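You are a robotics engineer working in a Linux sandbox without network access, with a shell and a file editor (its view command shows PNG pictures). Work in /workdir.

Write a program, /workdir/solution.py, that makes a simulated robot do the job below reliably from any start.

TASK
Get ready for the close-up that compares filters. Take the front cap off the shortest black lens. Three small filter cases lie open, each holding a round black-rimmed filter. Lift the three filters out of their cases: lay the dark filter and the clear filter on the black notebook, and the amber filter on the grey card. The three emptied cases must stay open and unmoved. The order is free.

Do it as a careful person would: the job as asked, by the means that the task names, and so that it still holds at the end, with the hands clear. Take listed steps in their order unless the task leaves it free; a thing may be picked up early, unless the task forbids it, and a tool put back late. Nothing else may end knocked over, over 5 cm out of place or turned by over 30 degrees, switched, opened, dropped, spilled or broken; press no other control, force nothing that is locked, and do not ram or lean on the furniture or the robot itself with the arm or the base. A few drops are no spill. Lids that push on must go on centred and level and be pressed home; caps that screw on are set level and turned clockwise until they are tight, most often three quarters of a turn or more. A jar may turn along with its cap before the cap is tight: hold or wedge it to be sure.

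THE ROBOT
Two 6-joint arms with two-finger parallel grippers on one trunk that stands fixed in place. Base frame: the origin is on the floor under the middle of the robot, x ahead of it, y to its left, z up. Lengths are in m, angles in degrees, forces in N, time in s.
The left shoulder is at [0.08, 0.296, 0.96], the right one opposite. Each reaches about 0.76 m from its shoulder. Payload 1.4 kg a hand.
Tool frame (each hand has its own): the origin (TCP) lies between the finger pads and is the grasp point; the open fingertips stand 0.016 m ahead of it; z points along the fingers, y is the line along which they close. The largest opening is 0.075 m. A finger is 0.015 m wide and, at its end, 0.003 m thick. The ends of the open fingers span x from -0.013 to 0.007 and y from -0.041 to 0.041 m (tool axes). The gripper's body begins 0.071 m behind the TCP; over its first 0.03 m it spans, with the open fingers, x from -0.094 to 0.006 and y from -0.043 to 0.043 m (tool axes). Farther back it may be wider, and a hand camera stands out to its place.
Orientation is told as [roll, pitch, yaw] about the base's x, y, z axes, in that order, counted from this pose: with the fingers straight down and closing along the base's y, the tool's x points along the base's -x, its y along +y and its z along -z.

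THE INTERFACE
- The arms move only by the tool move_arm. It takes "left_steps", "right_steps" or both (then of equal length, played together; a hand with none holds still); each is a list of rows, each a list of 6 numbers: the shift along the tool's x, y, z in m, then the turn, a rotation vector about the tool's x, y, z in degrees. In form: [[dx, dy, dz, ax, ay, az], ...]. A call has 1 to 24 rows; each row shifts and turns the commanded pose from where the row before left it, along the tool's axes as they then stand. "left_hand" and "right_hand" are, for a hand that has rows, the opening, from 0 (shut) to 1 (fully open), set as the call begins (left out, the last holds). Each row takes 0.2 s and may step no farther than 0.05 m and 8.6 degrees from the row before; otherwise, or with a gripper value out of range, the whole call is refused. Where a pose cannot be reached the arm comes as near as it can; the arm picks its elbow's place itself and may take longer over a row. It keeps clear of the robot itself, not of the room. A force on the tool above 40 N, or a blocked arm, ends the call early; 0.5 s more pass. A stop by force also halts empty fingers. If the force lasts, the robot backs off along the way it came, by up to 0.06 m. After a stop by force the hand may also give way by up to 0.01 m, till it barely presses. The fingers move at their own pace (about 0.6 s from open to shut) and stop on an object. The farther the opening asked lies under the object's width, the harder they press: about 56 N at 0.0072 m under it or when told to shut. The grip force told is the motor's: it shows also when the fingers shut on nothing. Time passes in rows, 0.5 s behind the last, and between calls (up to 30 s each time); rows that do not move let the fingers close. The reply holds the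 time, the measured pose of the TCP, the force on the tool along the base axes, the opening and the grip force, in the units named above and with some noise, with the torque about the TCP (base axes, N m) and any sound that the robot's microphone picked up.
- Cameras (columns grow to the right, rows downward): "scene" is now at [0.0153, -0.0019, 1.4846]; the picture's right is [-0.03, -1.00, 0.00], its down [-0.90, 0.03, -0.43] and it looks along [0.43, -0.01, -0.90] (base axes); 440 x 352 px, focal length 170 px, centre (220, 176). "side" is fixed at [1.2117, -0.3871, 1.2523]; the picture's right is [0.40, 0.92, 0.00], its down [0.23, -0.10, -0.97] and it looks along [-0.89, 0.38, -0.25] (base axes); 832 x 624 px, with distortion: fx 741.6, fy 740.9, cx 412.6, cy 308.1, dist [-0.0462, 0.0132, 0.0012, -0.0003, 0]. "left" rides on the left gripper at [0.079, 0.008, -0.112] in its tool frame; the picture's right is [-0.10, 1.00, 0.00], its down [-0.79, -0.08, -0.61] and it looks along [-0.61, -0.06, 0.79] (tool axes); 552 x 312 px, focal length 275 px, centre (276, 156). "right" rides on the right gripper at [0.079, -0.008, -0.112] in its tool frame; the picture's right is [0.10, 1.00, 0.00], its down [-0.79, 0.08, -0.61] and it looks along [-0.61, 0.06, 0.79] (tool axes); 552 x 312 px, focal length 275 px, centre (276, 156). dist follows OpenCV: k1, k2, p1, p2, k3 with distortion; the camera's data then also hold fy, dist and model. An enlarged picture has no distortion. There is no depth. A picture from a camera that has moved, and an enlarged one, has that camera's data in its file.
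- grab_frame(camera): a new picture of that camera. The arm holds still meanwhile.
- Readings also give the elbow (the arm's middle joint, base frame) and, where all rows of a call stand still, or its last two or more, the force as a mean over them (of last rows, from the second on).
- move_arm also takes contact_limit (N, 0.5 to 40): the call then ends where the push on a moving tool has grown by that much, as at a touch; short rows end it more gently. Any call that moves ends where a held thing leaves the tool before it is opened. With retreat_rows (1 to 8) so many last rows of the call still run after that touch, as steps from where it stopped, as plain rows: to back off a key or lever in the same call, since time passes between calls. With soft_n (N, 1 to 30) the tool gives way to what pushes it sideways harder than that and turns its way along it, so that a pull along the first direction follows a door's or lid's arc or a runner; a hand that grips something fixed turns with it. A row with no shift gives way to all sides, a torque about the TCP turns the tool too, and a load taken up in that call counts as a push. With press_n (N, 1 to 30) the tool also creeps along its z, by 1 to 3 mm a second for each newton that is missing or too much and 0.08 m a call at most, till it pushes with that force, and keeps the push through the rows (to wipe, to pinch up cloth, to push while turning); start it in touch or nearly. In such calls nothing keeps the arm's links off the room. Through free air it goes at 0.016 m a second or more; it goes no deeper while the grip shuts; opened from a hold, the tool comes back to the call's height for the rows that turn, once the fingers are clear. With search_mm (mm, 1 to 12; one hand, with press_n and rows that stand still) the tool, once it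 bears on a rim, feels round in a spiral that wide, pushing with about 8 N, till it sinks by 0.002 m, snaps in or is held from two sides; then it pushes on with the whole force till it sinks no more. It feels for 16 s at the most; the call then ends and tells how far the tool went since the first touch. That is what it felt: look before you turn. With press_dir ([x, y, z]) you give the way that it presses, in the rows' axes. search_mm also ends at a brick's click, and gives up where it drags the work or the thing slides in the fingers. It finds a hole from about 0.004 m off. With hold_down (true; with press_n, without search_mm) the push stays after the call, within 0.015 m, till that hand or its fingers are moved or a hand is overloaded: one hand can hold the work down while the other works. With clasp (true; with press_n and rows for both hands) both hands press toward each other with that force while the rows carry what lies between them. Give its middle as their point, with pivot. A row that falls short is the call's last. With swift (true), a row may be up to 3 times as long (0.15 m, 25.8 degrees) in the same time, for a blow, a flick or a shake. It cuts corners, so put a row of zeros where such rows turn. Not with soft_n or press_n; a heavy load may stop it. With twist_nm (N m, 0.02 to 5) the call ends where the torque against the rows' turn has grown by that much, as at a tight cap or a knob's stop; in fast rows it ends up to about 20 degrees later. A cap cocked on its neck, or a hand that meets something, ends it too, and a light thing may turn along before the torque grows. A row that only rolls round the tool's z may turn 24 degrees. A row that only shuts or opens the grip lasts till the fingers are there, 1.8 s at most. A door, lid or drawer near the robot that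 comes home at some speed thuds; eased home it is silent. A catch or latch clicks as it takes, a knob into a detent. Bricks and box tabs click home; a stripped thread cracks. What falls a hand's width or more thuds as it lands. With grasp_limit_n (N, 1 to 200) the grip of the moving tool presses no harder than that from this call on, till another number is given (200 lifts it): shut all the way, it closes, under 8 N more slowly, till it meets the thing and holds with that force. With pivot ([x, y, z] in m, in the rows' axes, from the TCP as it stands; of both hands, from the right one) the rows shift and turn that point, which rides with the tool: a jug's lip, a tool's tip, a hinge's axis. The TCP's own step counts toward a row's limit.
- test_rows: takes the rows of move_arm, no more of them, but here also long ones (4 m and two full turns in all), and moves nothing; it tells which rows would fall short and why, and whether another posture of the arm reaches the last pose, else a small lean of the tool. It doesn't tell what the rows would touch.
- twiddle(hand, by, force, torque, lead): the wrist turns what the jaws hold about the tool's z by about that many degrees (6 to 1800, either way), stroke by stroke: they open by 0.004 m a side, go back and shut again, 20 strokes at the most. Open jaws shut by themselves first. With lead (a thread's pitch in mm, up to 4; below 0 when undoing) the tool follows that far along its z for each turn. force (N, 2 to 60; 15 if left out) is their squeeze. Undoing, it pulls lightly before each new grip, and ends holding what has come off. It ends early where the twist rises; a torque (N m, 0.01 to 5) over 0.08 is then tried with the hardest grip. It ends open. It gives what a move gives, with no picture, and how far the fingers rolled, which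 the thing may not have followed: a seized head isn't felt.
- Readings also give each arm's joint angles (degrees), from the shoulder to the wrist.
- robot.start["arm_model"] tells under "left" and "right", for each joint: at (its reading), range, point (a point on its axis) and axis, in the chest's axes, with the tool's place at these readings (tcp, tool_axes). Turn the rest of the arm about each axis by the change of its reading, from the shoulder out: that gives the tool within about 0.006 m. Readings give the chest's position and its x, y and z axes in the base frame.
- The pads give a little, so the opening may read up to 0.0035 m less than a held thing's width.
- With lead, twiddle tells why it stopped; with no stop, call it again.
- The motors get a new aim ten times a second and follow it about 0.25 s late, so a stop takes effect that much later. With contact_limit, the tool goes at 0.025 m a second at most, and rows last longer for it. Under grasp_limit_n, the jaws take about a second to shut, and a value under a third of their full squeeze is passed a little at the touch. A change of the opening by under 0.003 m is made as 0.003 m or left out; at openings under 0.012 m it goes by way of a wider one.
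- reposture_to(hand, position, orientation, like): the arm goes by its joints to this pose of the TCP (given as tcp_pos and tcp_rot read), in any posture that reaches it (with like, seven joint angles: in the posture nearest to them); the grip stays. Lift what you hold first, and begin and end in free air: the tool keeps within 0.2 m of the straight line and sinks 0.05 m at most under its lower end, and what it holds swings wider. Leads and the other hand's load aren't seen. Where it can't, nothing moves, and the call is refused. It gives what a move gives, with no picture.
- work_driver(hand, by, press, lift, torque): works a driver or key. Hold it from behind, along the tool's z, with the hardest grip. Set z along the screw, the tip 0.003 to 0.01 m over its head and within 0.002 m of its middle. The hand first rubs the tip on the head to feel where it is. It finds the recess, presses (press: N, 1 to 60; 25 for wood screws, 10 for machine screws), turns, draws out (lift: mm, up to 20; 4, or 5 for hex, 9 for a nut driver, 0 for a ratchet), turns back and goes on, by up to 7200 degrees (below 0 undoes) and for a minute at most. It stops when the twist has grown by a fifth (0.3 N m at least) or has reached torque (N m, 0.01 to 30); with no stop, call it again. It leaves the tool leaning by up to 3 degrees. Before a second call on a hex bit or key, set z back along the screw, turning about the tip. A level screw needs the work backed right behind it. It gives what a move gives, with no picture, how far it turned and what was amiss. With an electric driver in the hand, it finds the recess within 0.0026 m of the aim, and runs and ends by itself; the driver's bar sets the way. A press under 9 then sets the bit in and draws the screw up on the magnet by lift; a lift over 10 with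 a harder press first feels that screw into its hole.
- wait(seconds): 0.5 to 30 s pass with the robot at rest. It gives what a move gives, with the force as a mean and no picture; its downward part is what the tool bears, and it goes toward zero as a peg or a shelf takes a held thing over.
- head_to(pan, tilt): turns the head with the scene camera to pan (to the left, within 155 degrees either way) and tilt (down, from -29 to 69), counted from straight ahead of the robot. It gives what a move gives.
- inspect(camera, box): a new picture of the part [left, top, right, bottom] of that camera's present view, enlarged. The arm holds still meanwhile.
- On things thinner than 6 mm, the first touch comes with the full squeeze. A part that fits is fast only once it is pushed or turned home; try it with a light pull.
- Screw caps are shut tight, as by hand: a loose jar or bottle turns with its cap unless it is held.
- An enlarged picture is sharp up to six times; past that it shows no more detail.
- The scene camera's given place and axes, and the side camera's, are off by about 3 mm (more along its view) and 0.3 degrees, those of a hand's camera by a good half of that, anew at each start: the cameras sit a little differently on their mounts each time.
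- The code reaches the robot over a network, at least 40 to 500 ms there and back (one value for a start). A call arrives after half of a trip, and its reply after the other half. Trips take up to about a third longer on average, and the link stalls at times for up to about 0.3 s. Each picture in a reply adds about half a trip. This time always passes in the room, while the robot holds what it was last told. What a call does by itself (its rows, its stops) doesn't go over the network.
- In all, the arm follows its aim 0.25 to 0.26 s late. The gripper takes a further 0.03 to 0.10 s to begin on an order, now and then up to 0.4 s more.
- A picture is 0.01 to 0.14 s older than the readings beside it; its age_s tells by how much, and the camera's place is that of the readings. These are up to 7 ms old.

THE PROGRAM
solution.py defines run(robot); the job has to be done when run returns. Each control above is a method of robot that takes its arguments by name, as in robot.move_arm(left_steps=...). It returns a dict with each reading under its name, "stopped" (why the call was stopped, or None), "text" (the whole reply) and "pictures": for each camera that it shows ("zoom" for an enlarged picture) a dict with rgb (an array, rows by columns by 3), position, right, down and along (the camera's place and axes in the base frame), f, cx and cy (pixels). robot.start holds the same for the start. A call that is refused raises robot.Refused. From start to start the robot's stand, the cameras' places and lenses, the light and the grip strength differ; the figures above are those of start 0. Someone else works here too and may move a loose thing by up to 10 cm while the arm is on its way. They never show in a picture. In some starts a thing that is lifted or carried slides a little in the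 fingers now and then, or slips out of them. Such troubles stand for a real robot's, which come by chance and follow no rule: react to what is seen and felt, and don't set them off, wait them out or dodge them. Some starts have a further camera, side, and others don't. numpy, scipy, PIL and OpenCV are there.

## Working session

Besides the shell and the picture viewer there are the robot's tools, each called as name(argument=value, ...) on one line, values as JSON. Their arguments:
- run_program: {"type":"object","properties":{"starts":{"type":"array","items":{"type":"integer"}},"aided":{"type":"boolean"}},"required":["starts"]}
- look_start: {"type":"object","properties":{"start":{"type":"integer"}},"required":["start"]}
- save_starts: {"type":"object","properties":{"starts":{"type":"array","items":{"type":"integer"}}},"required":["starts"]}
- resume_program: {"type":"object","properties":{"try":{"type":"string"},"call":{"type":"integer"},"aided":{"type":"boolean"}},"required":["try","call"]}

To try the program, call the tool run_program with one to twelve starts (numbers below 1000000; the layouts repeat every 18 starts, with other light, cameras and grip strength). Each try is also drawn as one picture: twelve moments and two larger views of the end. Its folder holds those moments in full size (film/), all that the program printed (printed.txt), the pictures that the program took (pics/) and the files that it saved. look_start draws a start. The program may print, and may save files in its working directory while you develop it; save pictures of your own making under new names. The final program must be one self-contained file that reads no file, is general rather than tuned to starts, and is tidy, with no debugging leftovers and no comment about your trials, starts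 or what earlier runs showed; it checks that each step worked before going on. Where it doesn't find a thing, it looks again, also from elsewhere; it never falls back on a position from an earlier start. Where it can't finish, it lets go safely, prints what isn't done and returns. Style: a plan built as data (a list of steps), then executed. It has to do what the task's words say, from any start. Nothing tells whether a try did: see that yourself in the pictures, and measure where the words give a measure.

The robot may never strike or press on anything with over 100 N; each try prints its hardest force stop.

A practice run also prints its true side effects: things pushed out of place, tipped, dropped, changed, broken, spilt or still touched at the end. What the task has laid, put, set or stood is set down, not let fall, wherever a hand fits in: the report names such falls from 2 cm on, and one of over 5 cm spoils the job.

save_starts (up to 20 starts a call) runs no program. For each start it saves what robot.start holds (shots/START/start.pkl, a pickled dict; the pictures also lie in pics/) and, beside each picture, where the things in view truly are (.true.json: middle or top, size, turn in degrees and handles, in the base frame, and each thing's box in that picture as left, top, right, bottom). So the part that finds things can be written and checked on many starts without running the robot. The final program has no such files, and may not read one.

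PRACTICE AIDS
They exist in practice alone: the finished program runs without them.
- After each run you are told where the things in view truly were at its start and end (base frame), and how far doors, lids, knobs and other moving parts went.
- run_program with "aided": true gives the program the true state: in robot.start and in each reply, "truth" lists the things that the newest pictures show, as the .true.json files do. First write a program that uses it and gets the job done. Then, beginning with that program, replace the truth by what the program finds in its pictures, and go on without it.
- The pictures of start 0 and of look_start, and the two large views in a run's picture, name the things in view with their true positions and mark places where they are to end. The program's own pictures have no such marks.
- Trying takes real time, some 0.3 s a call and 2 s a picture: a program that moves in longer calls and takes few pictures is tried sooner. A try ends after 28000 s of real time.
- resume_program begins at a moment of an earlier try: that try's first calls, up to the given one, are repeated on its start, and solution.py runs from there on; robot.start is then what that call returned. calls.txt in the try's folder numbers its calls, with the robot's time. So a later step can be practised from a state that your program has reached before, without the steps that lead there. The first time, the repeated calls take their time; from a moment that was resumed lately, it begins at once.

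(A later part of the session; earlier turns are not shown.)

View /tmp/end0.png

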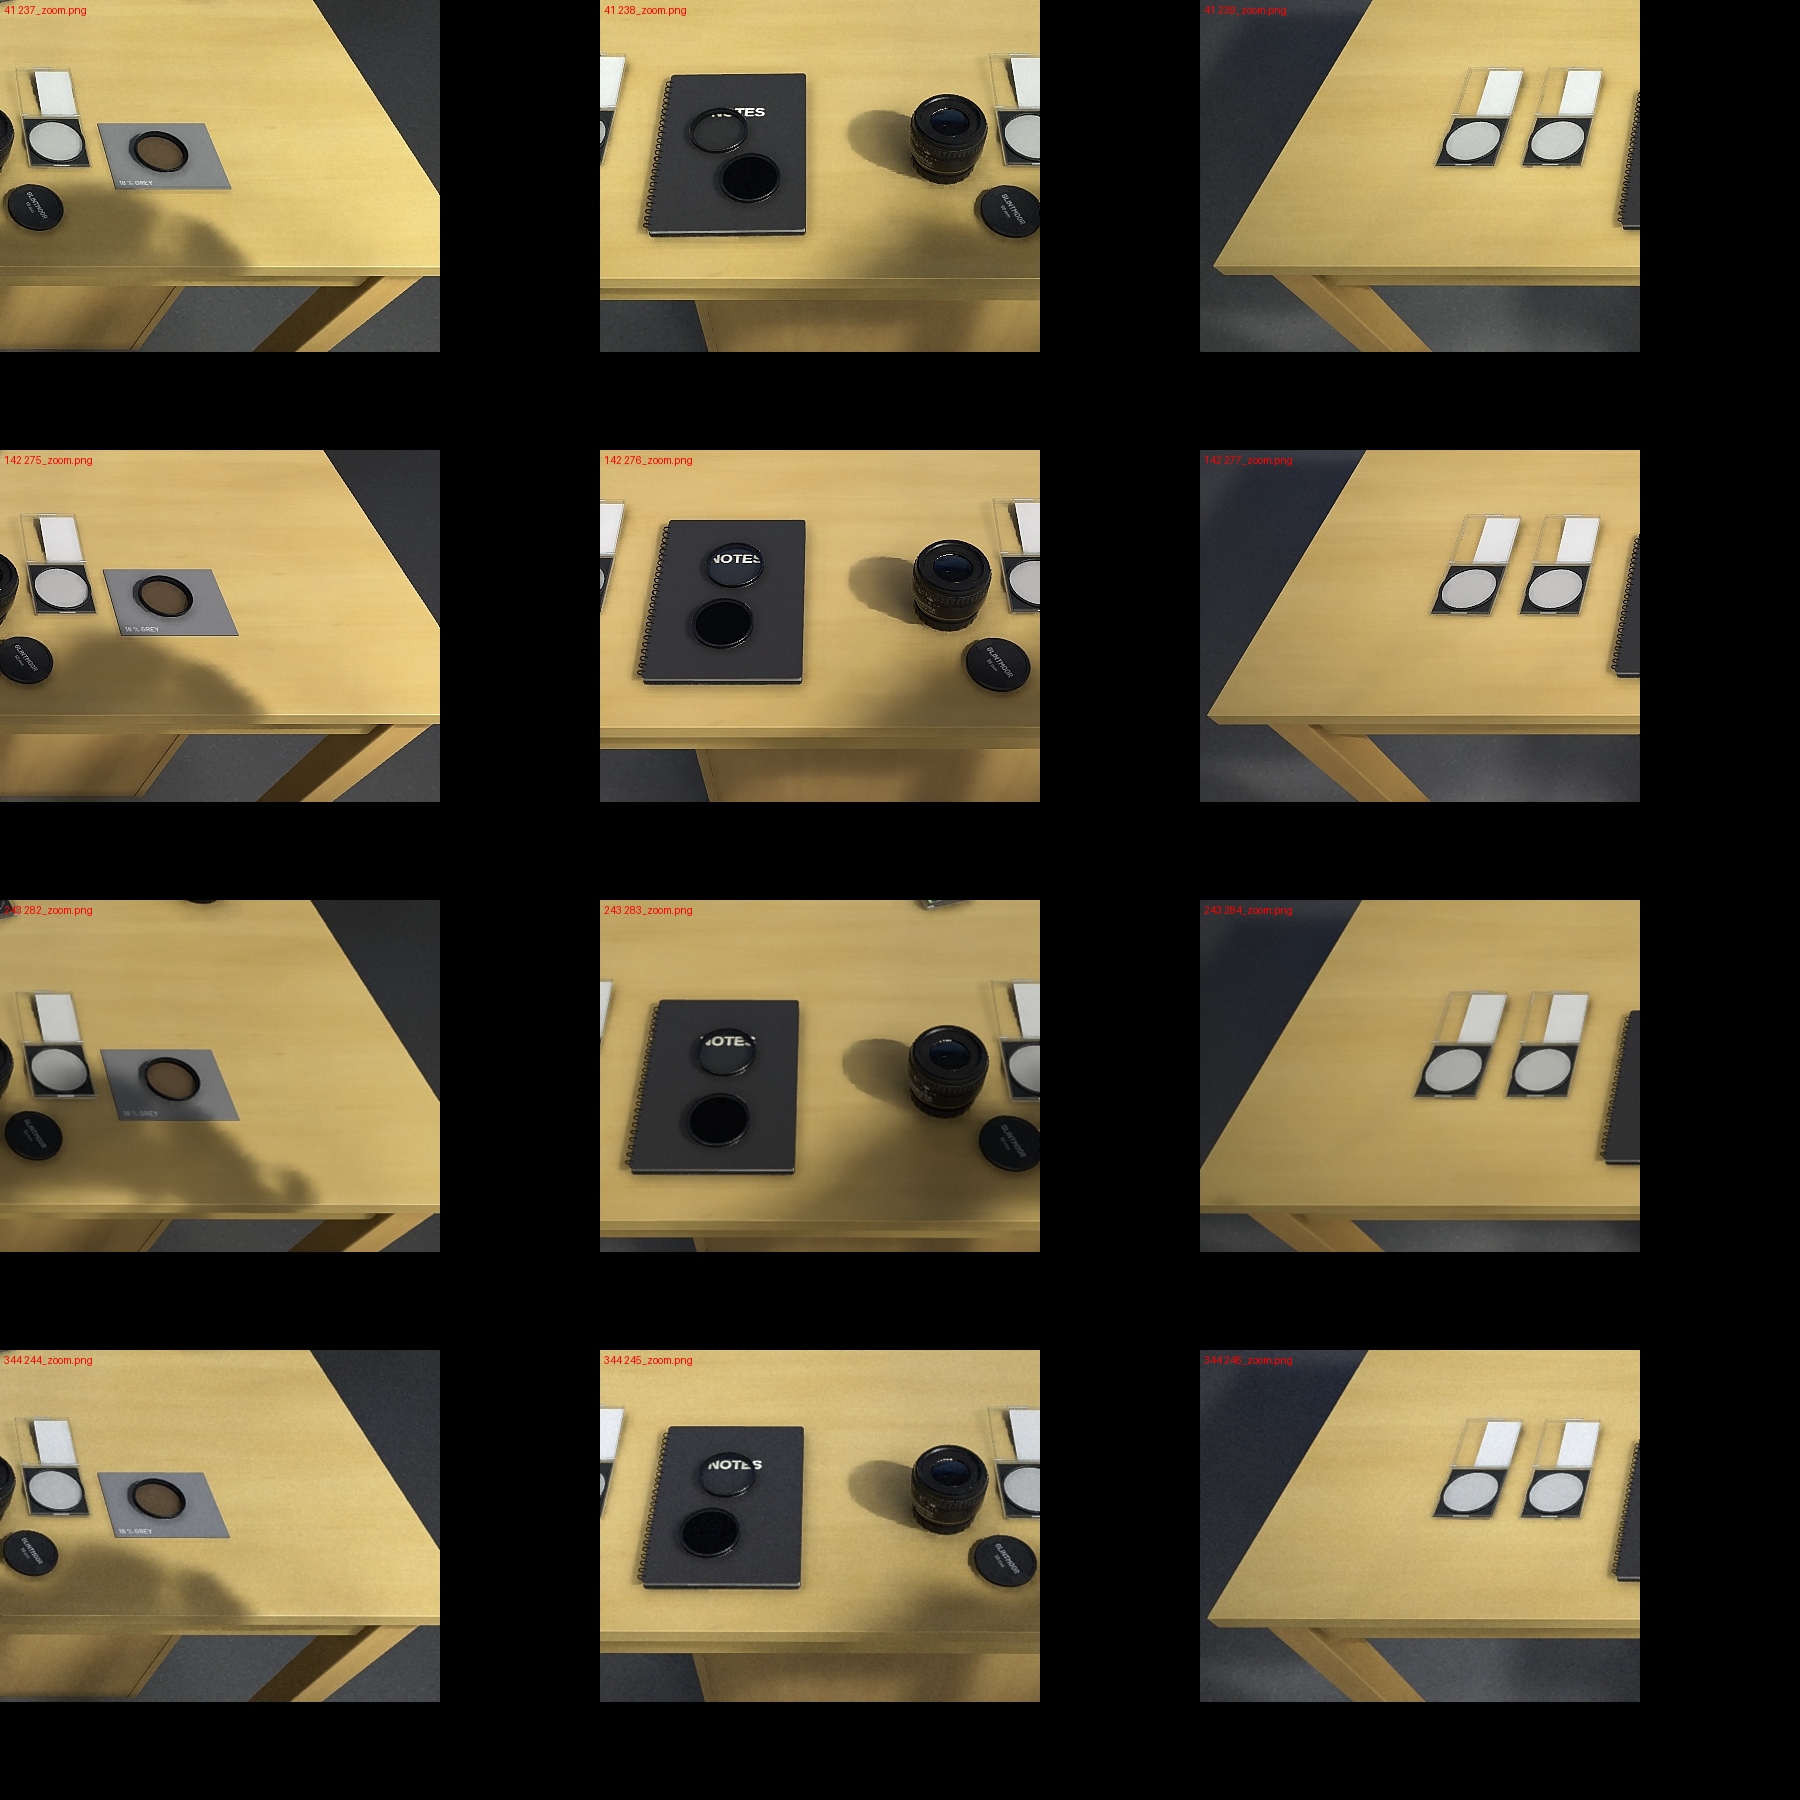

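View /tmp/end1.png

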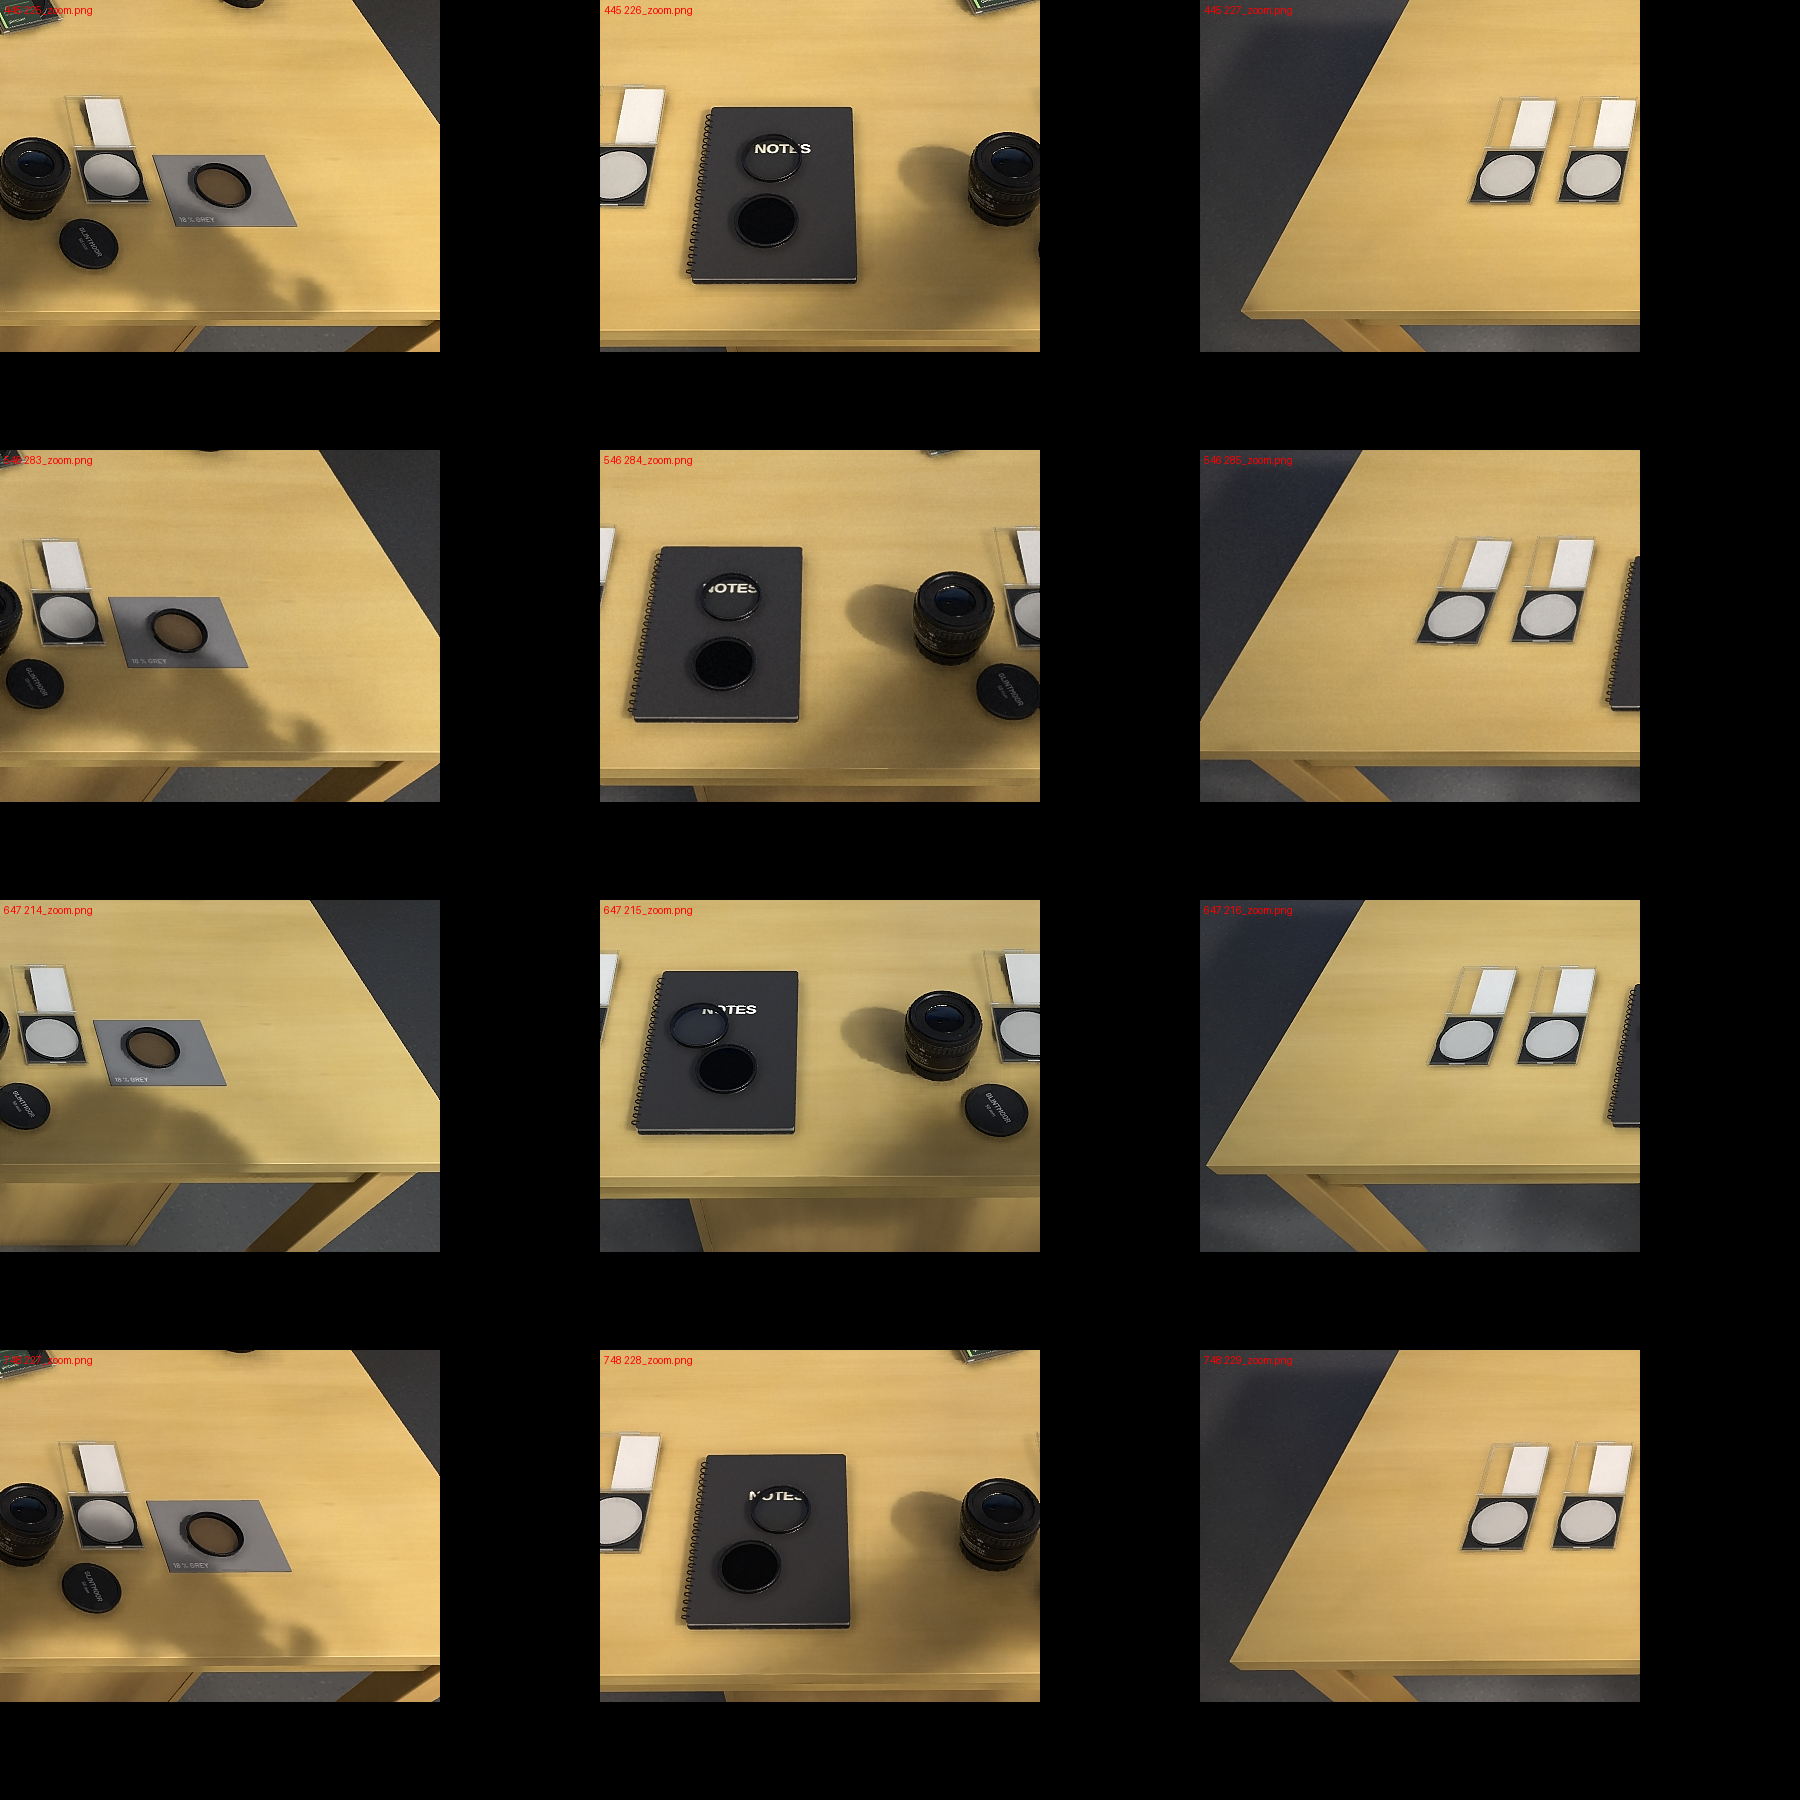

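View /tmp/end2.png

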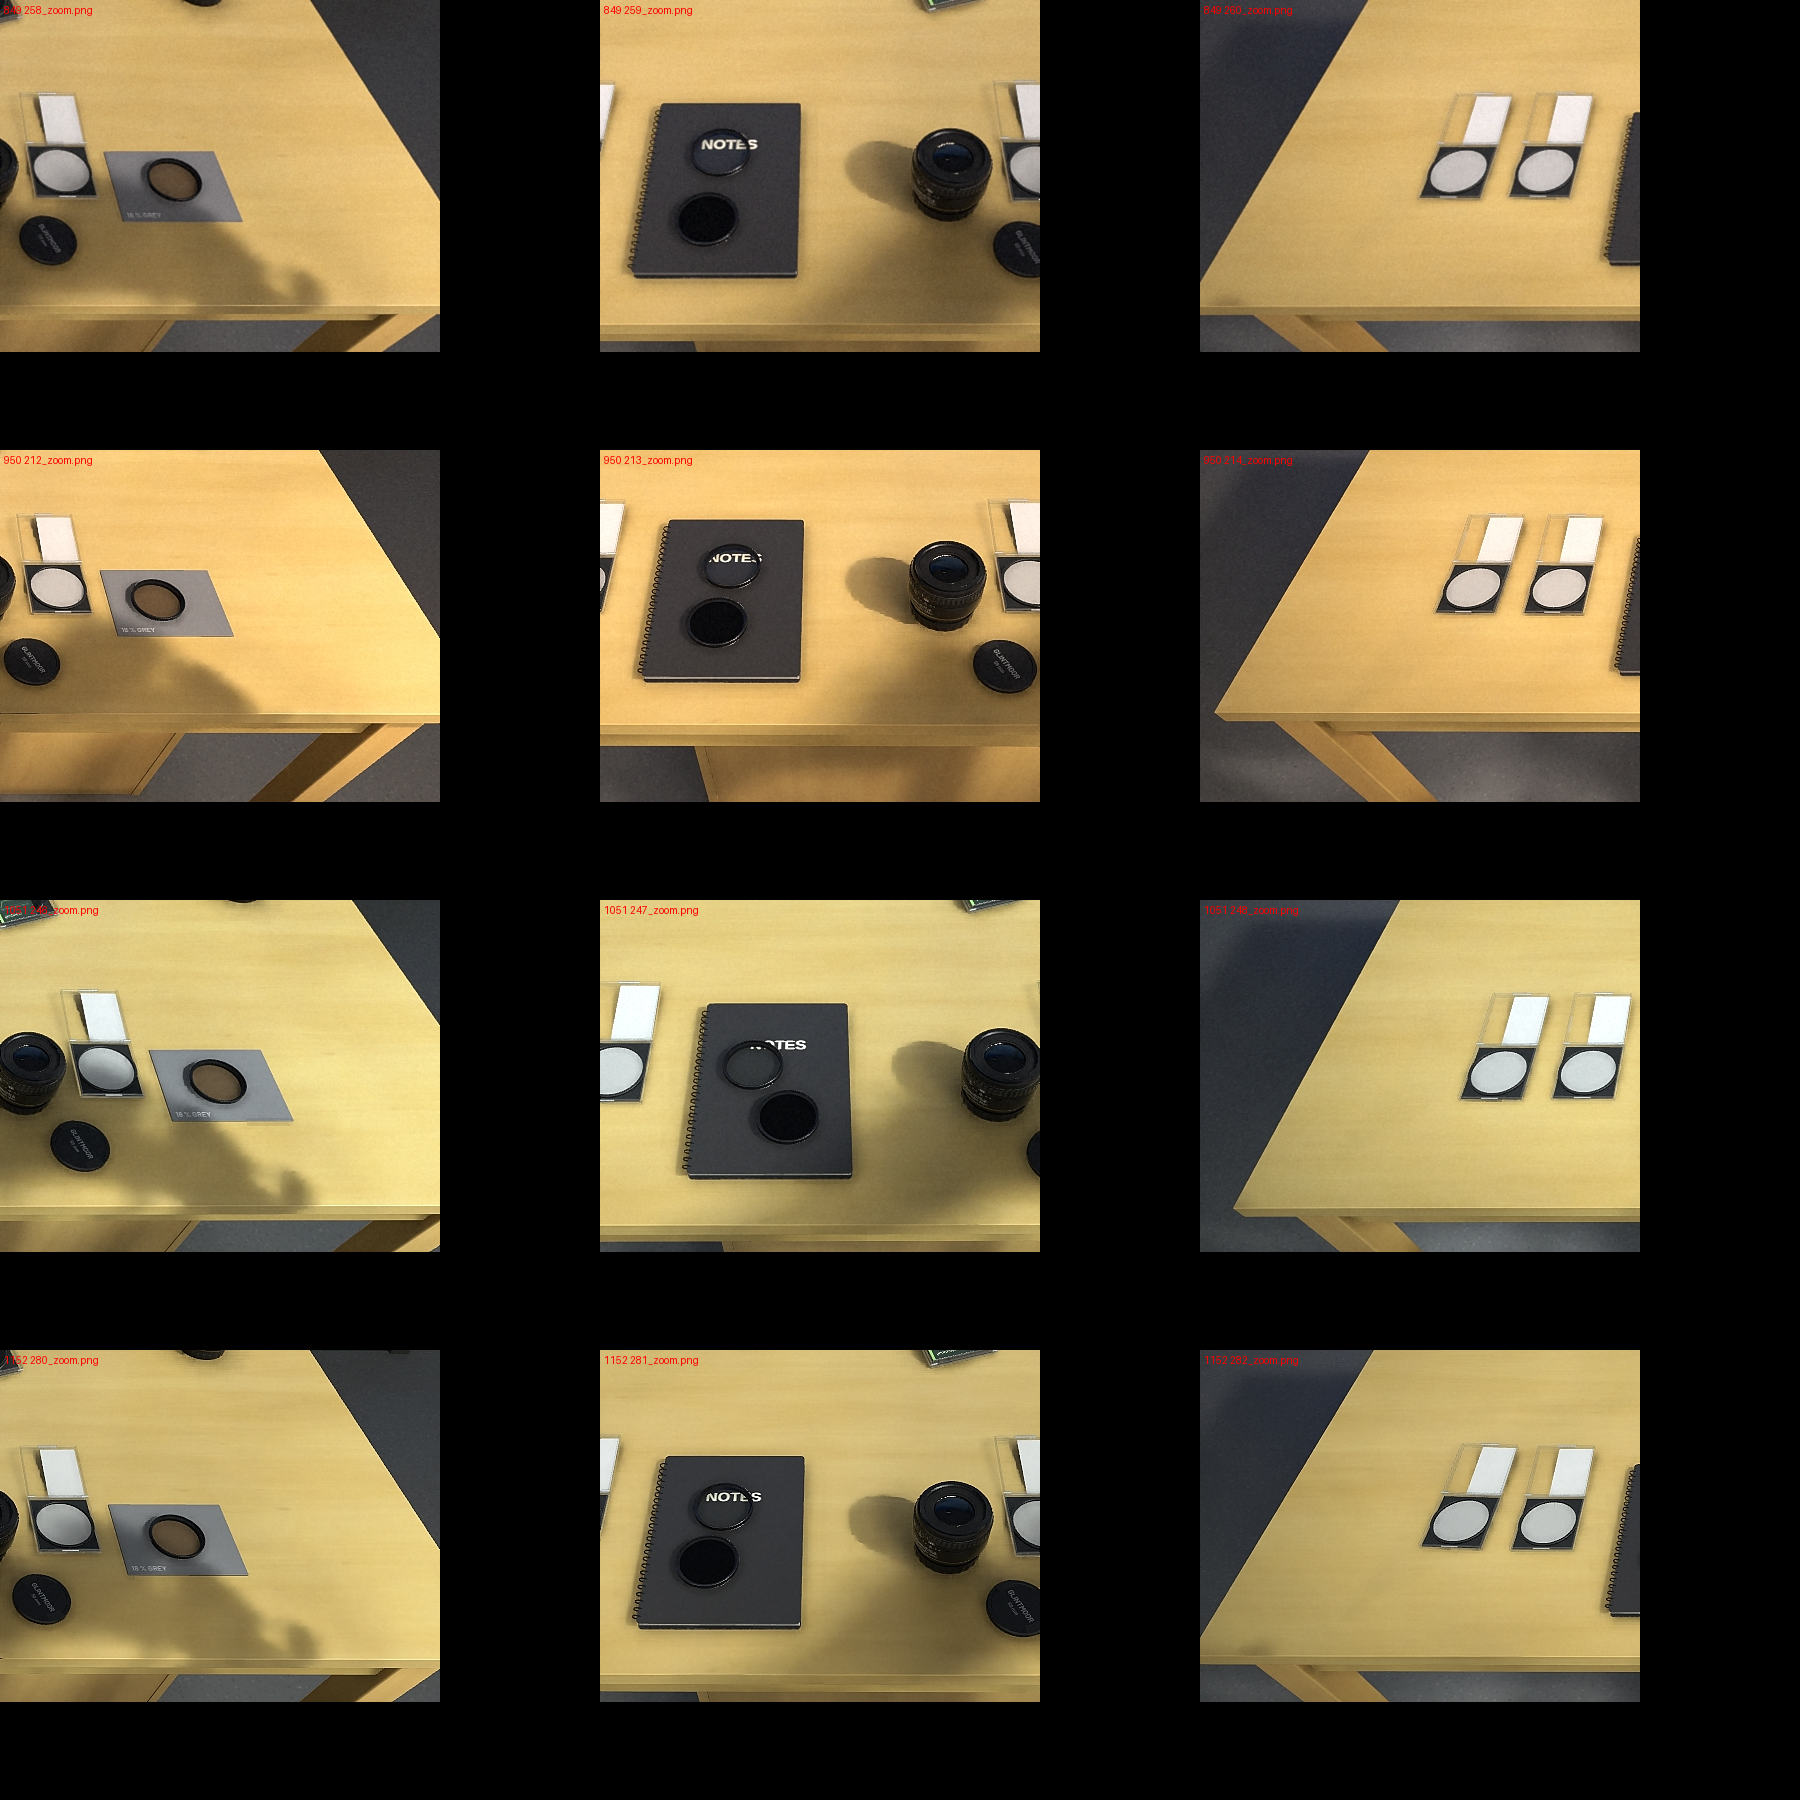

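```bash
cd /workdir; cmp solution.py runs/041_start41/solution.py && echo same-as-run; python3 -m py_compile solution.py && echo compiles; grep -nE "open\(|pickle|truth|DBG|imwrite|\.save\(|start [0-9]|trial|earlier" solution.py; grep -nE "^(import|from) " solution.py; sed -n 1,30p solution.py; tail -70 solution.py
```

```text
same-as-run
compiles
7:import itertools
8:from contextlib import suppress
9:from dataclasses import dataclass, field, replace
10:from typing import Callable
12:import cv2
13:import numpy as np
"""Uncap the short lens and lay the three filters out on the notebook and the grey card.

The head camera maps the table. A hand then fits the thing's outline in its own camera, steers
by that fit until its fingertips straddle the rim, carries the thing low and sets it down by
touch. A new map checks every step, and whatever is not in its place is fetched again.
"""
import itertools
from contextlib import suppress
from dataclasses import dataclass, field, replace
from typing import Callable

import cv2
import numpy as np

MM = 1e-3
DEG = np.pi / 180
UP = np.array([0.0, 0.0, 1.0])
LEVEL = np.eye(3)


# ---------------------------------------------------------------------------- geometry

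def turn(vector):
    return cv2.Rodrigues(np.array(vector, float))[0]


def turn_vector(matrix):
    return cv2.Rodrigues(matrix)[0].ravel()


        if barrel and apart(disc.pos, table.lens.pos) < 6 * MM:
            pull_off(table, hold, barrel)
        last_seen[step.disc] = disc.pos
        lay(table, hold, step.disc, grip_height, places)
    finally:
        here = arm.tip - hold.offset
        if step.disc in last_seen and apart(here, disc.pos) > 20 * MM and grip_height:
            last_seen[step.disc] = here
        if arm.holds_disc():
            with suppress(Trouble):
                set_down(table, hold, step.disc, grip_height)
            arm.let_go()


# ---------------------------------------------------------------------------- the plan

@dataclass
class Step:
    """Lay a disc on a board, so far along it from its middle, or on the bare table."""
    disc: str
    onto: str
    along: float = 0.0


PLAN = [Step(CAP, "table"),
        Step(AMBER, "grey card"),
        Step(CLEAR, "notebook", 32 * MM),
        Step(DARK, "notebook", -50 * MM)]
# A step is tried several times, and a second pass takes up what is left or was disturbed meanwhile.
TRIES, PASSES = 4, 2


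def is_in_view(table, step):
    return step.disc in table.discs and (step.onto == "table" or step.onto in table.boards)


def is_in_place(table, step):
    if not is_in_view(table, step):
        return False
    disc = table.discs[step.disc]
    if step.onto in BOARDS:
        return is_loose(disc) and table.room(disc.pos, step.disc, step.onto) > -2 * MM
    return is_loose(disc) and all(apart(disc.pos, other.pos) > 2 * DISC_RADIUS
                                  for other in table.discs.values() if other is not disc)


def is_done(table, step):
    """Whether the disc is in its place and leaves room for those that are still to join it."""
    return is_in_place(table, step) and all(is_in_place(table, other) or board_spots(table, other)
                                            for other in PLAN if other.onto == step.onto)


def run(robot):
    rig, table = Rig(robot), Table({})
    try:
        table = survey(rig, table.last_seen)
        for step in PLAN * PASSES:
            for _ in range(TRIES):
                if is_done(table, step) or not is_in_view(table, step):
                    break
                try:
                    fetch(rig, table, step)
                except Trouble as trouble:
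                    print(f"{step.disc}: {trouble}")
                table = survey(rig, table.last_seen)
    except Trouble as trouble:
        print(f"Cannot go on: {trouble}")
    for step in PLAN:
        if not is_in_place(table, step):
            print(f"Not done: the {step.disc} is not seen lying on the {step.onto}.")
```

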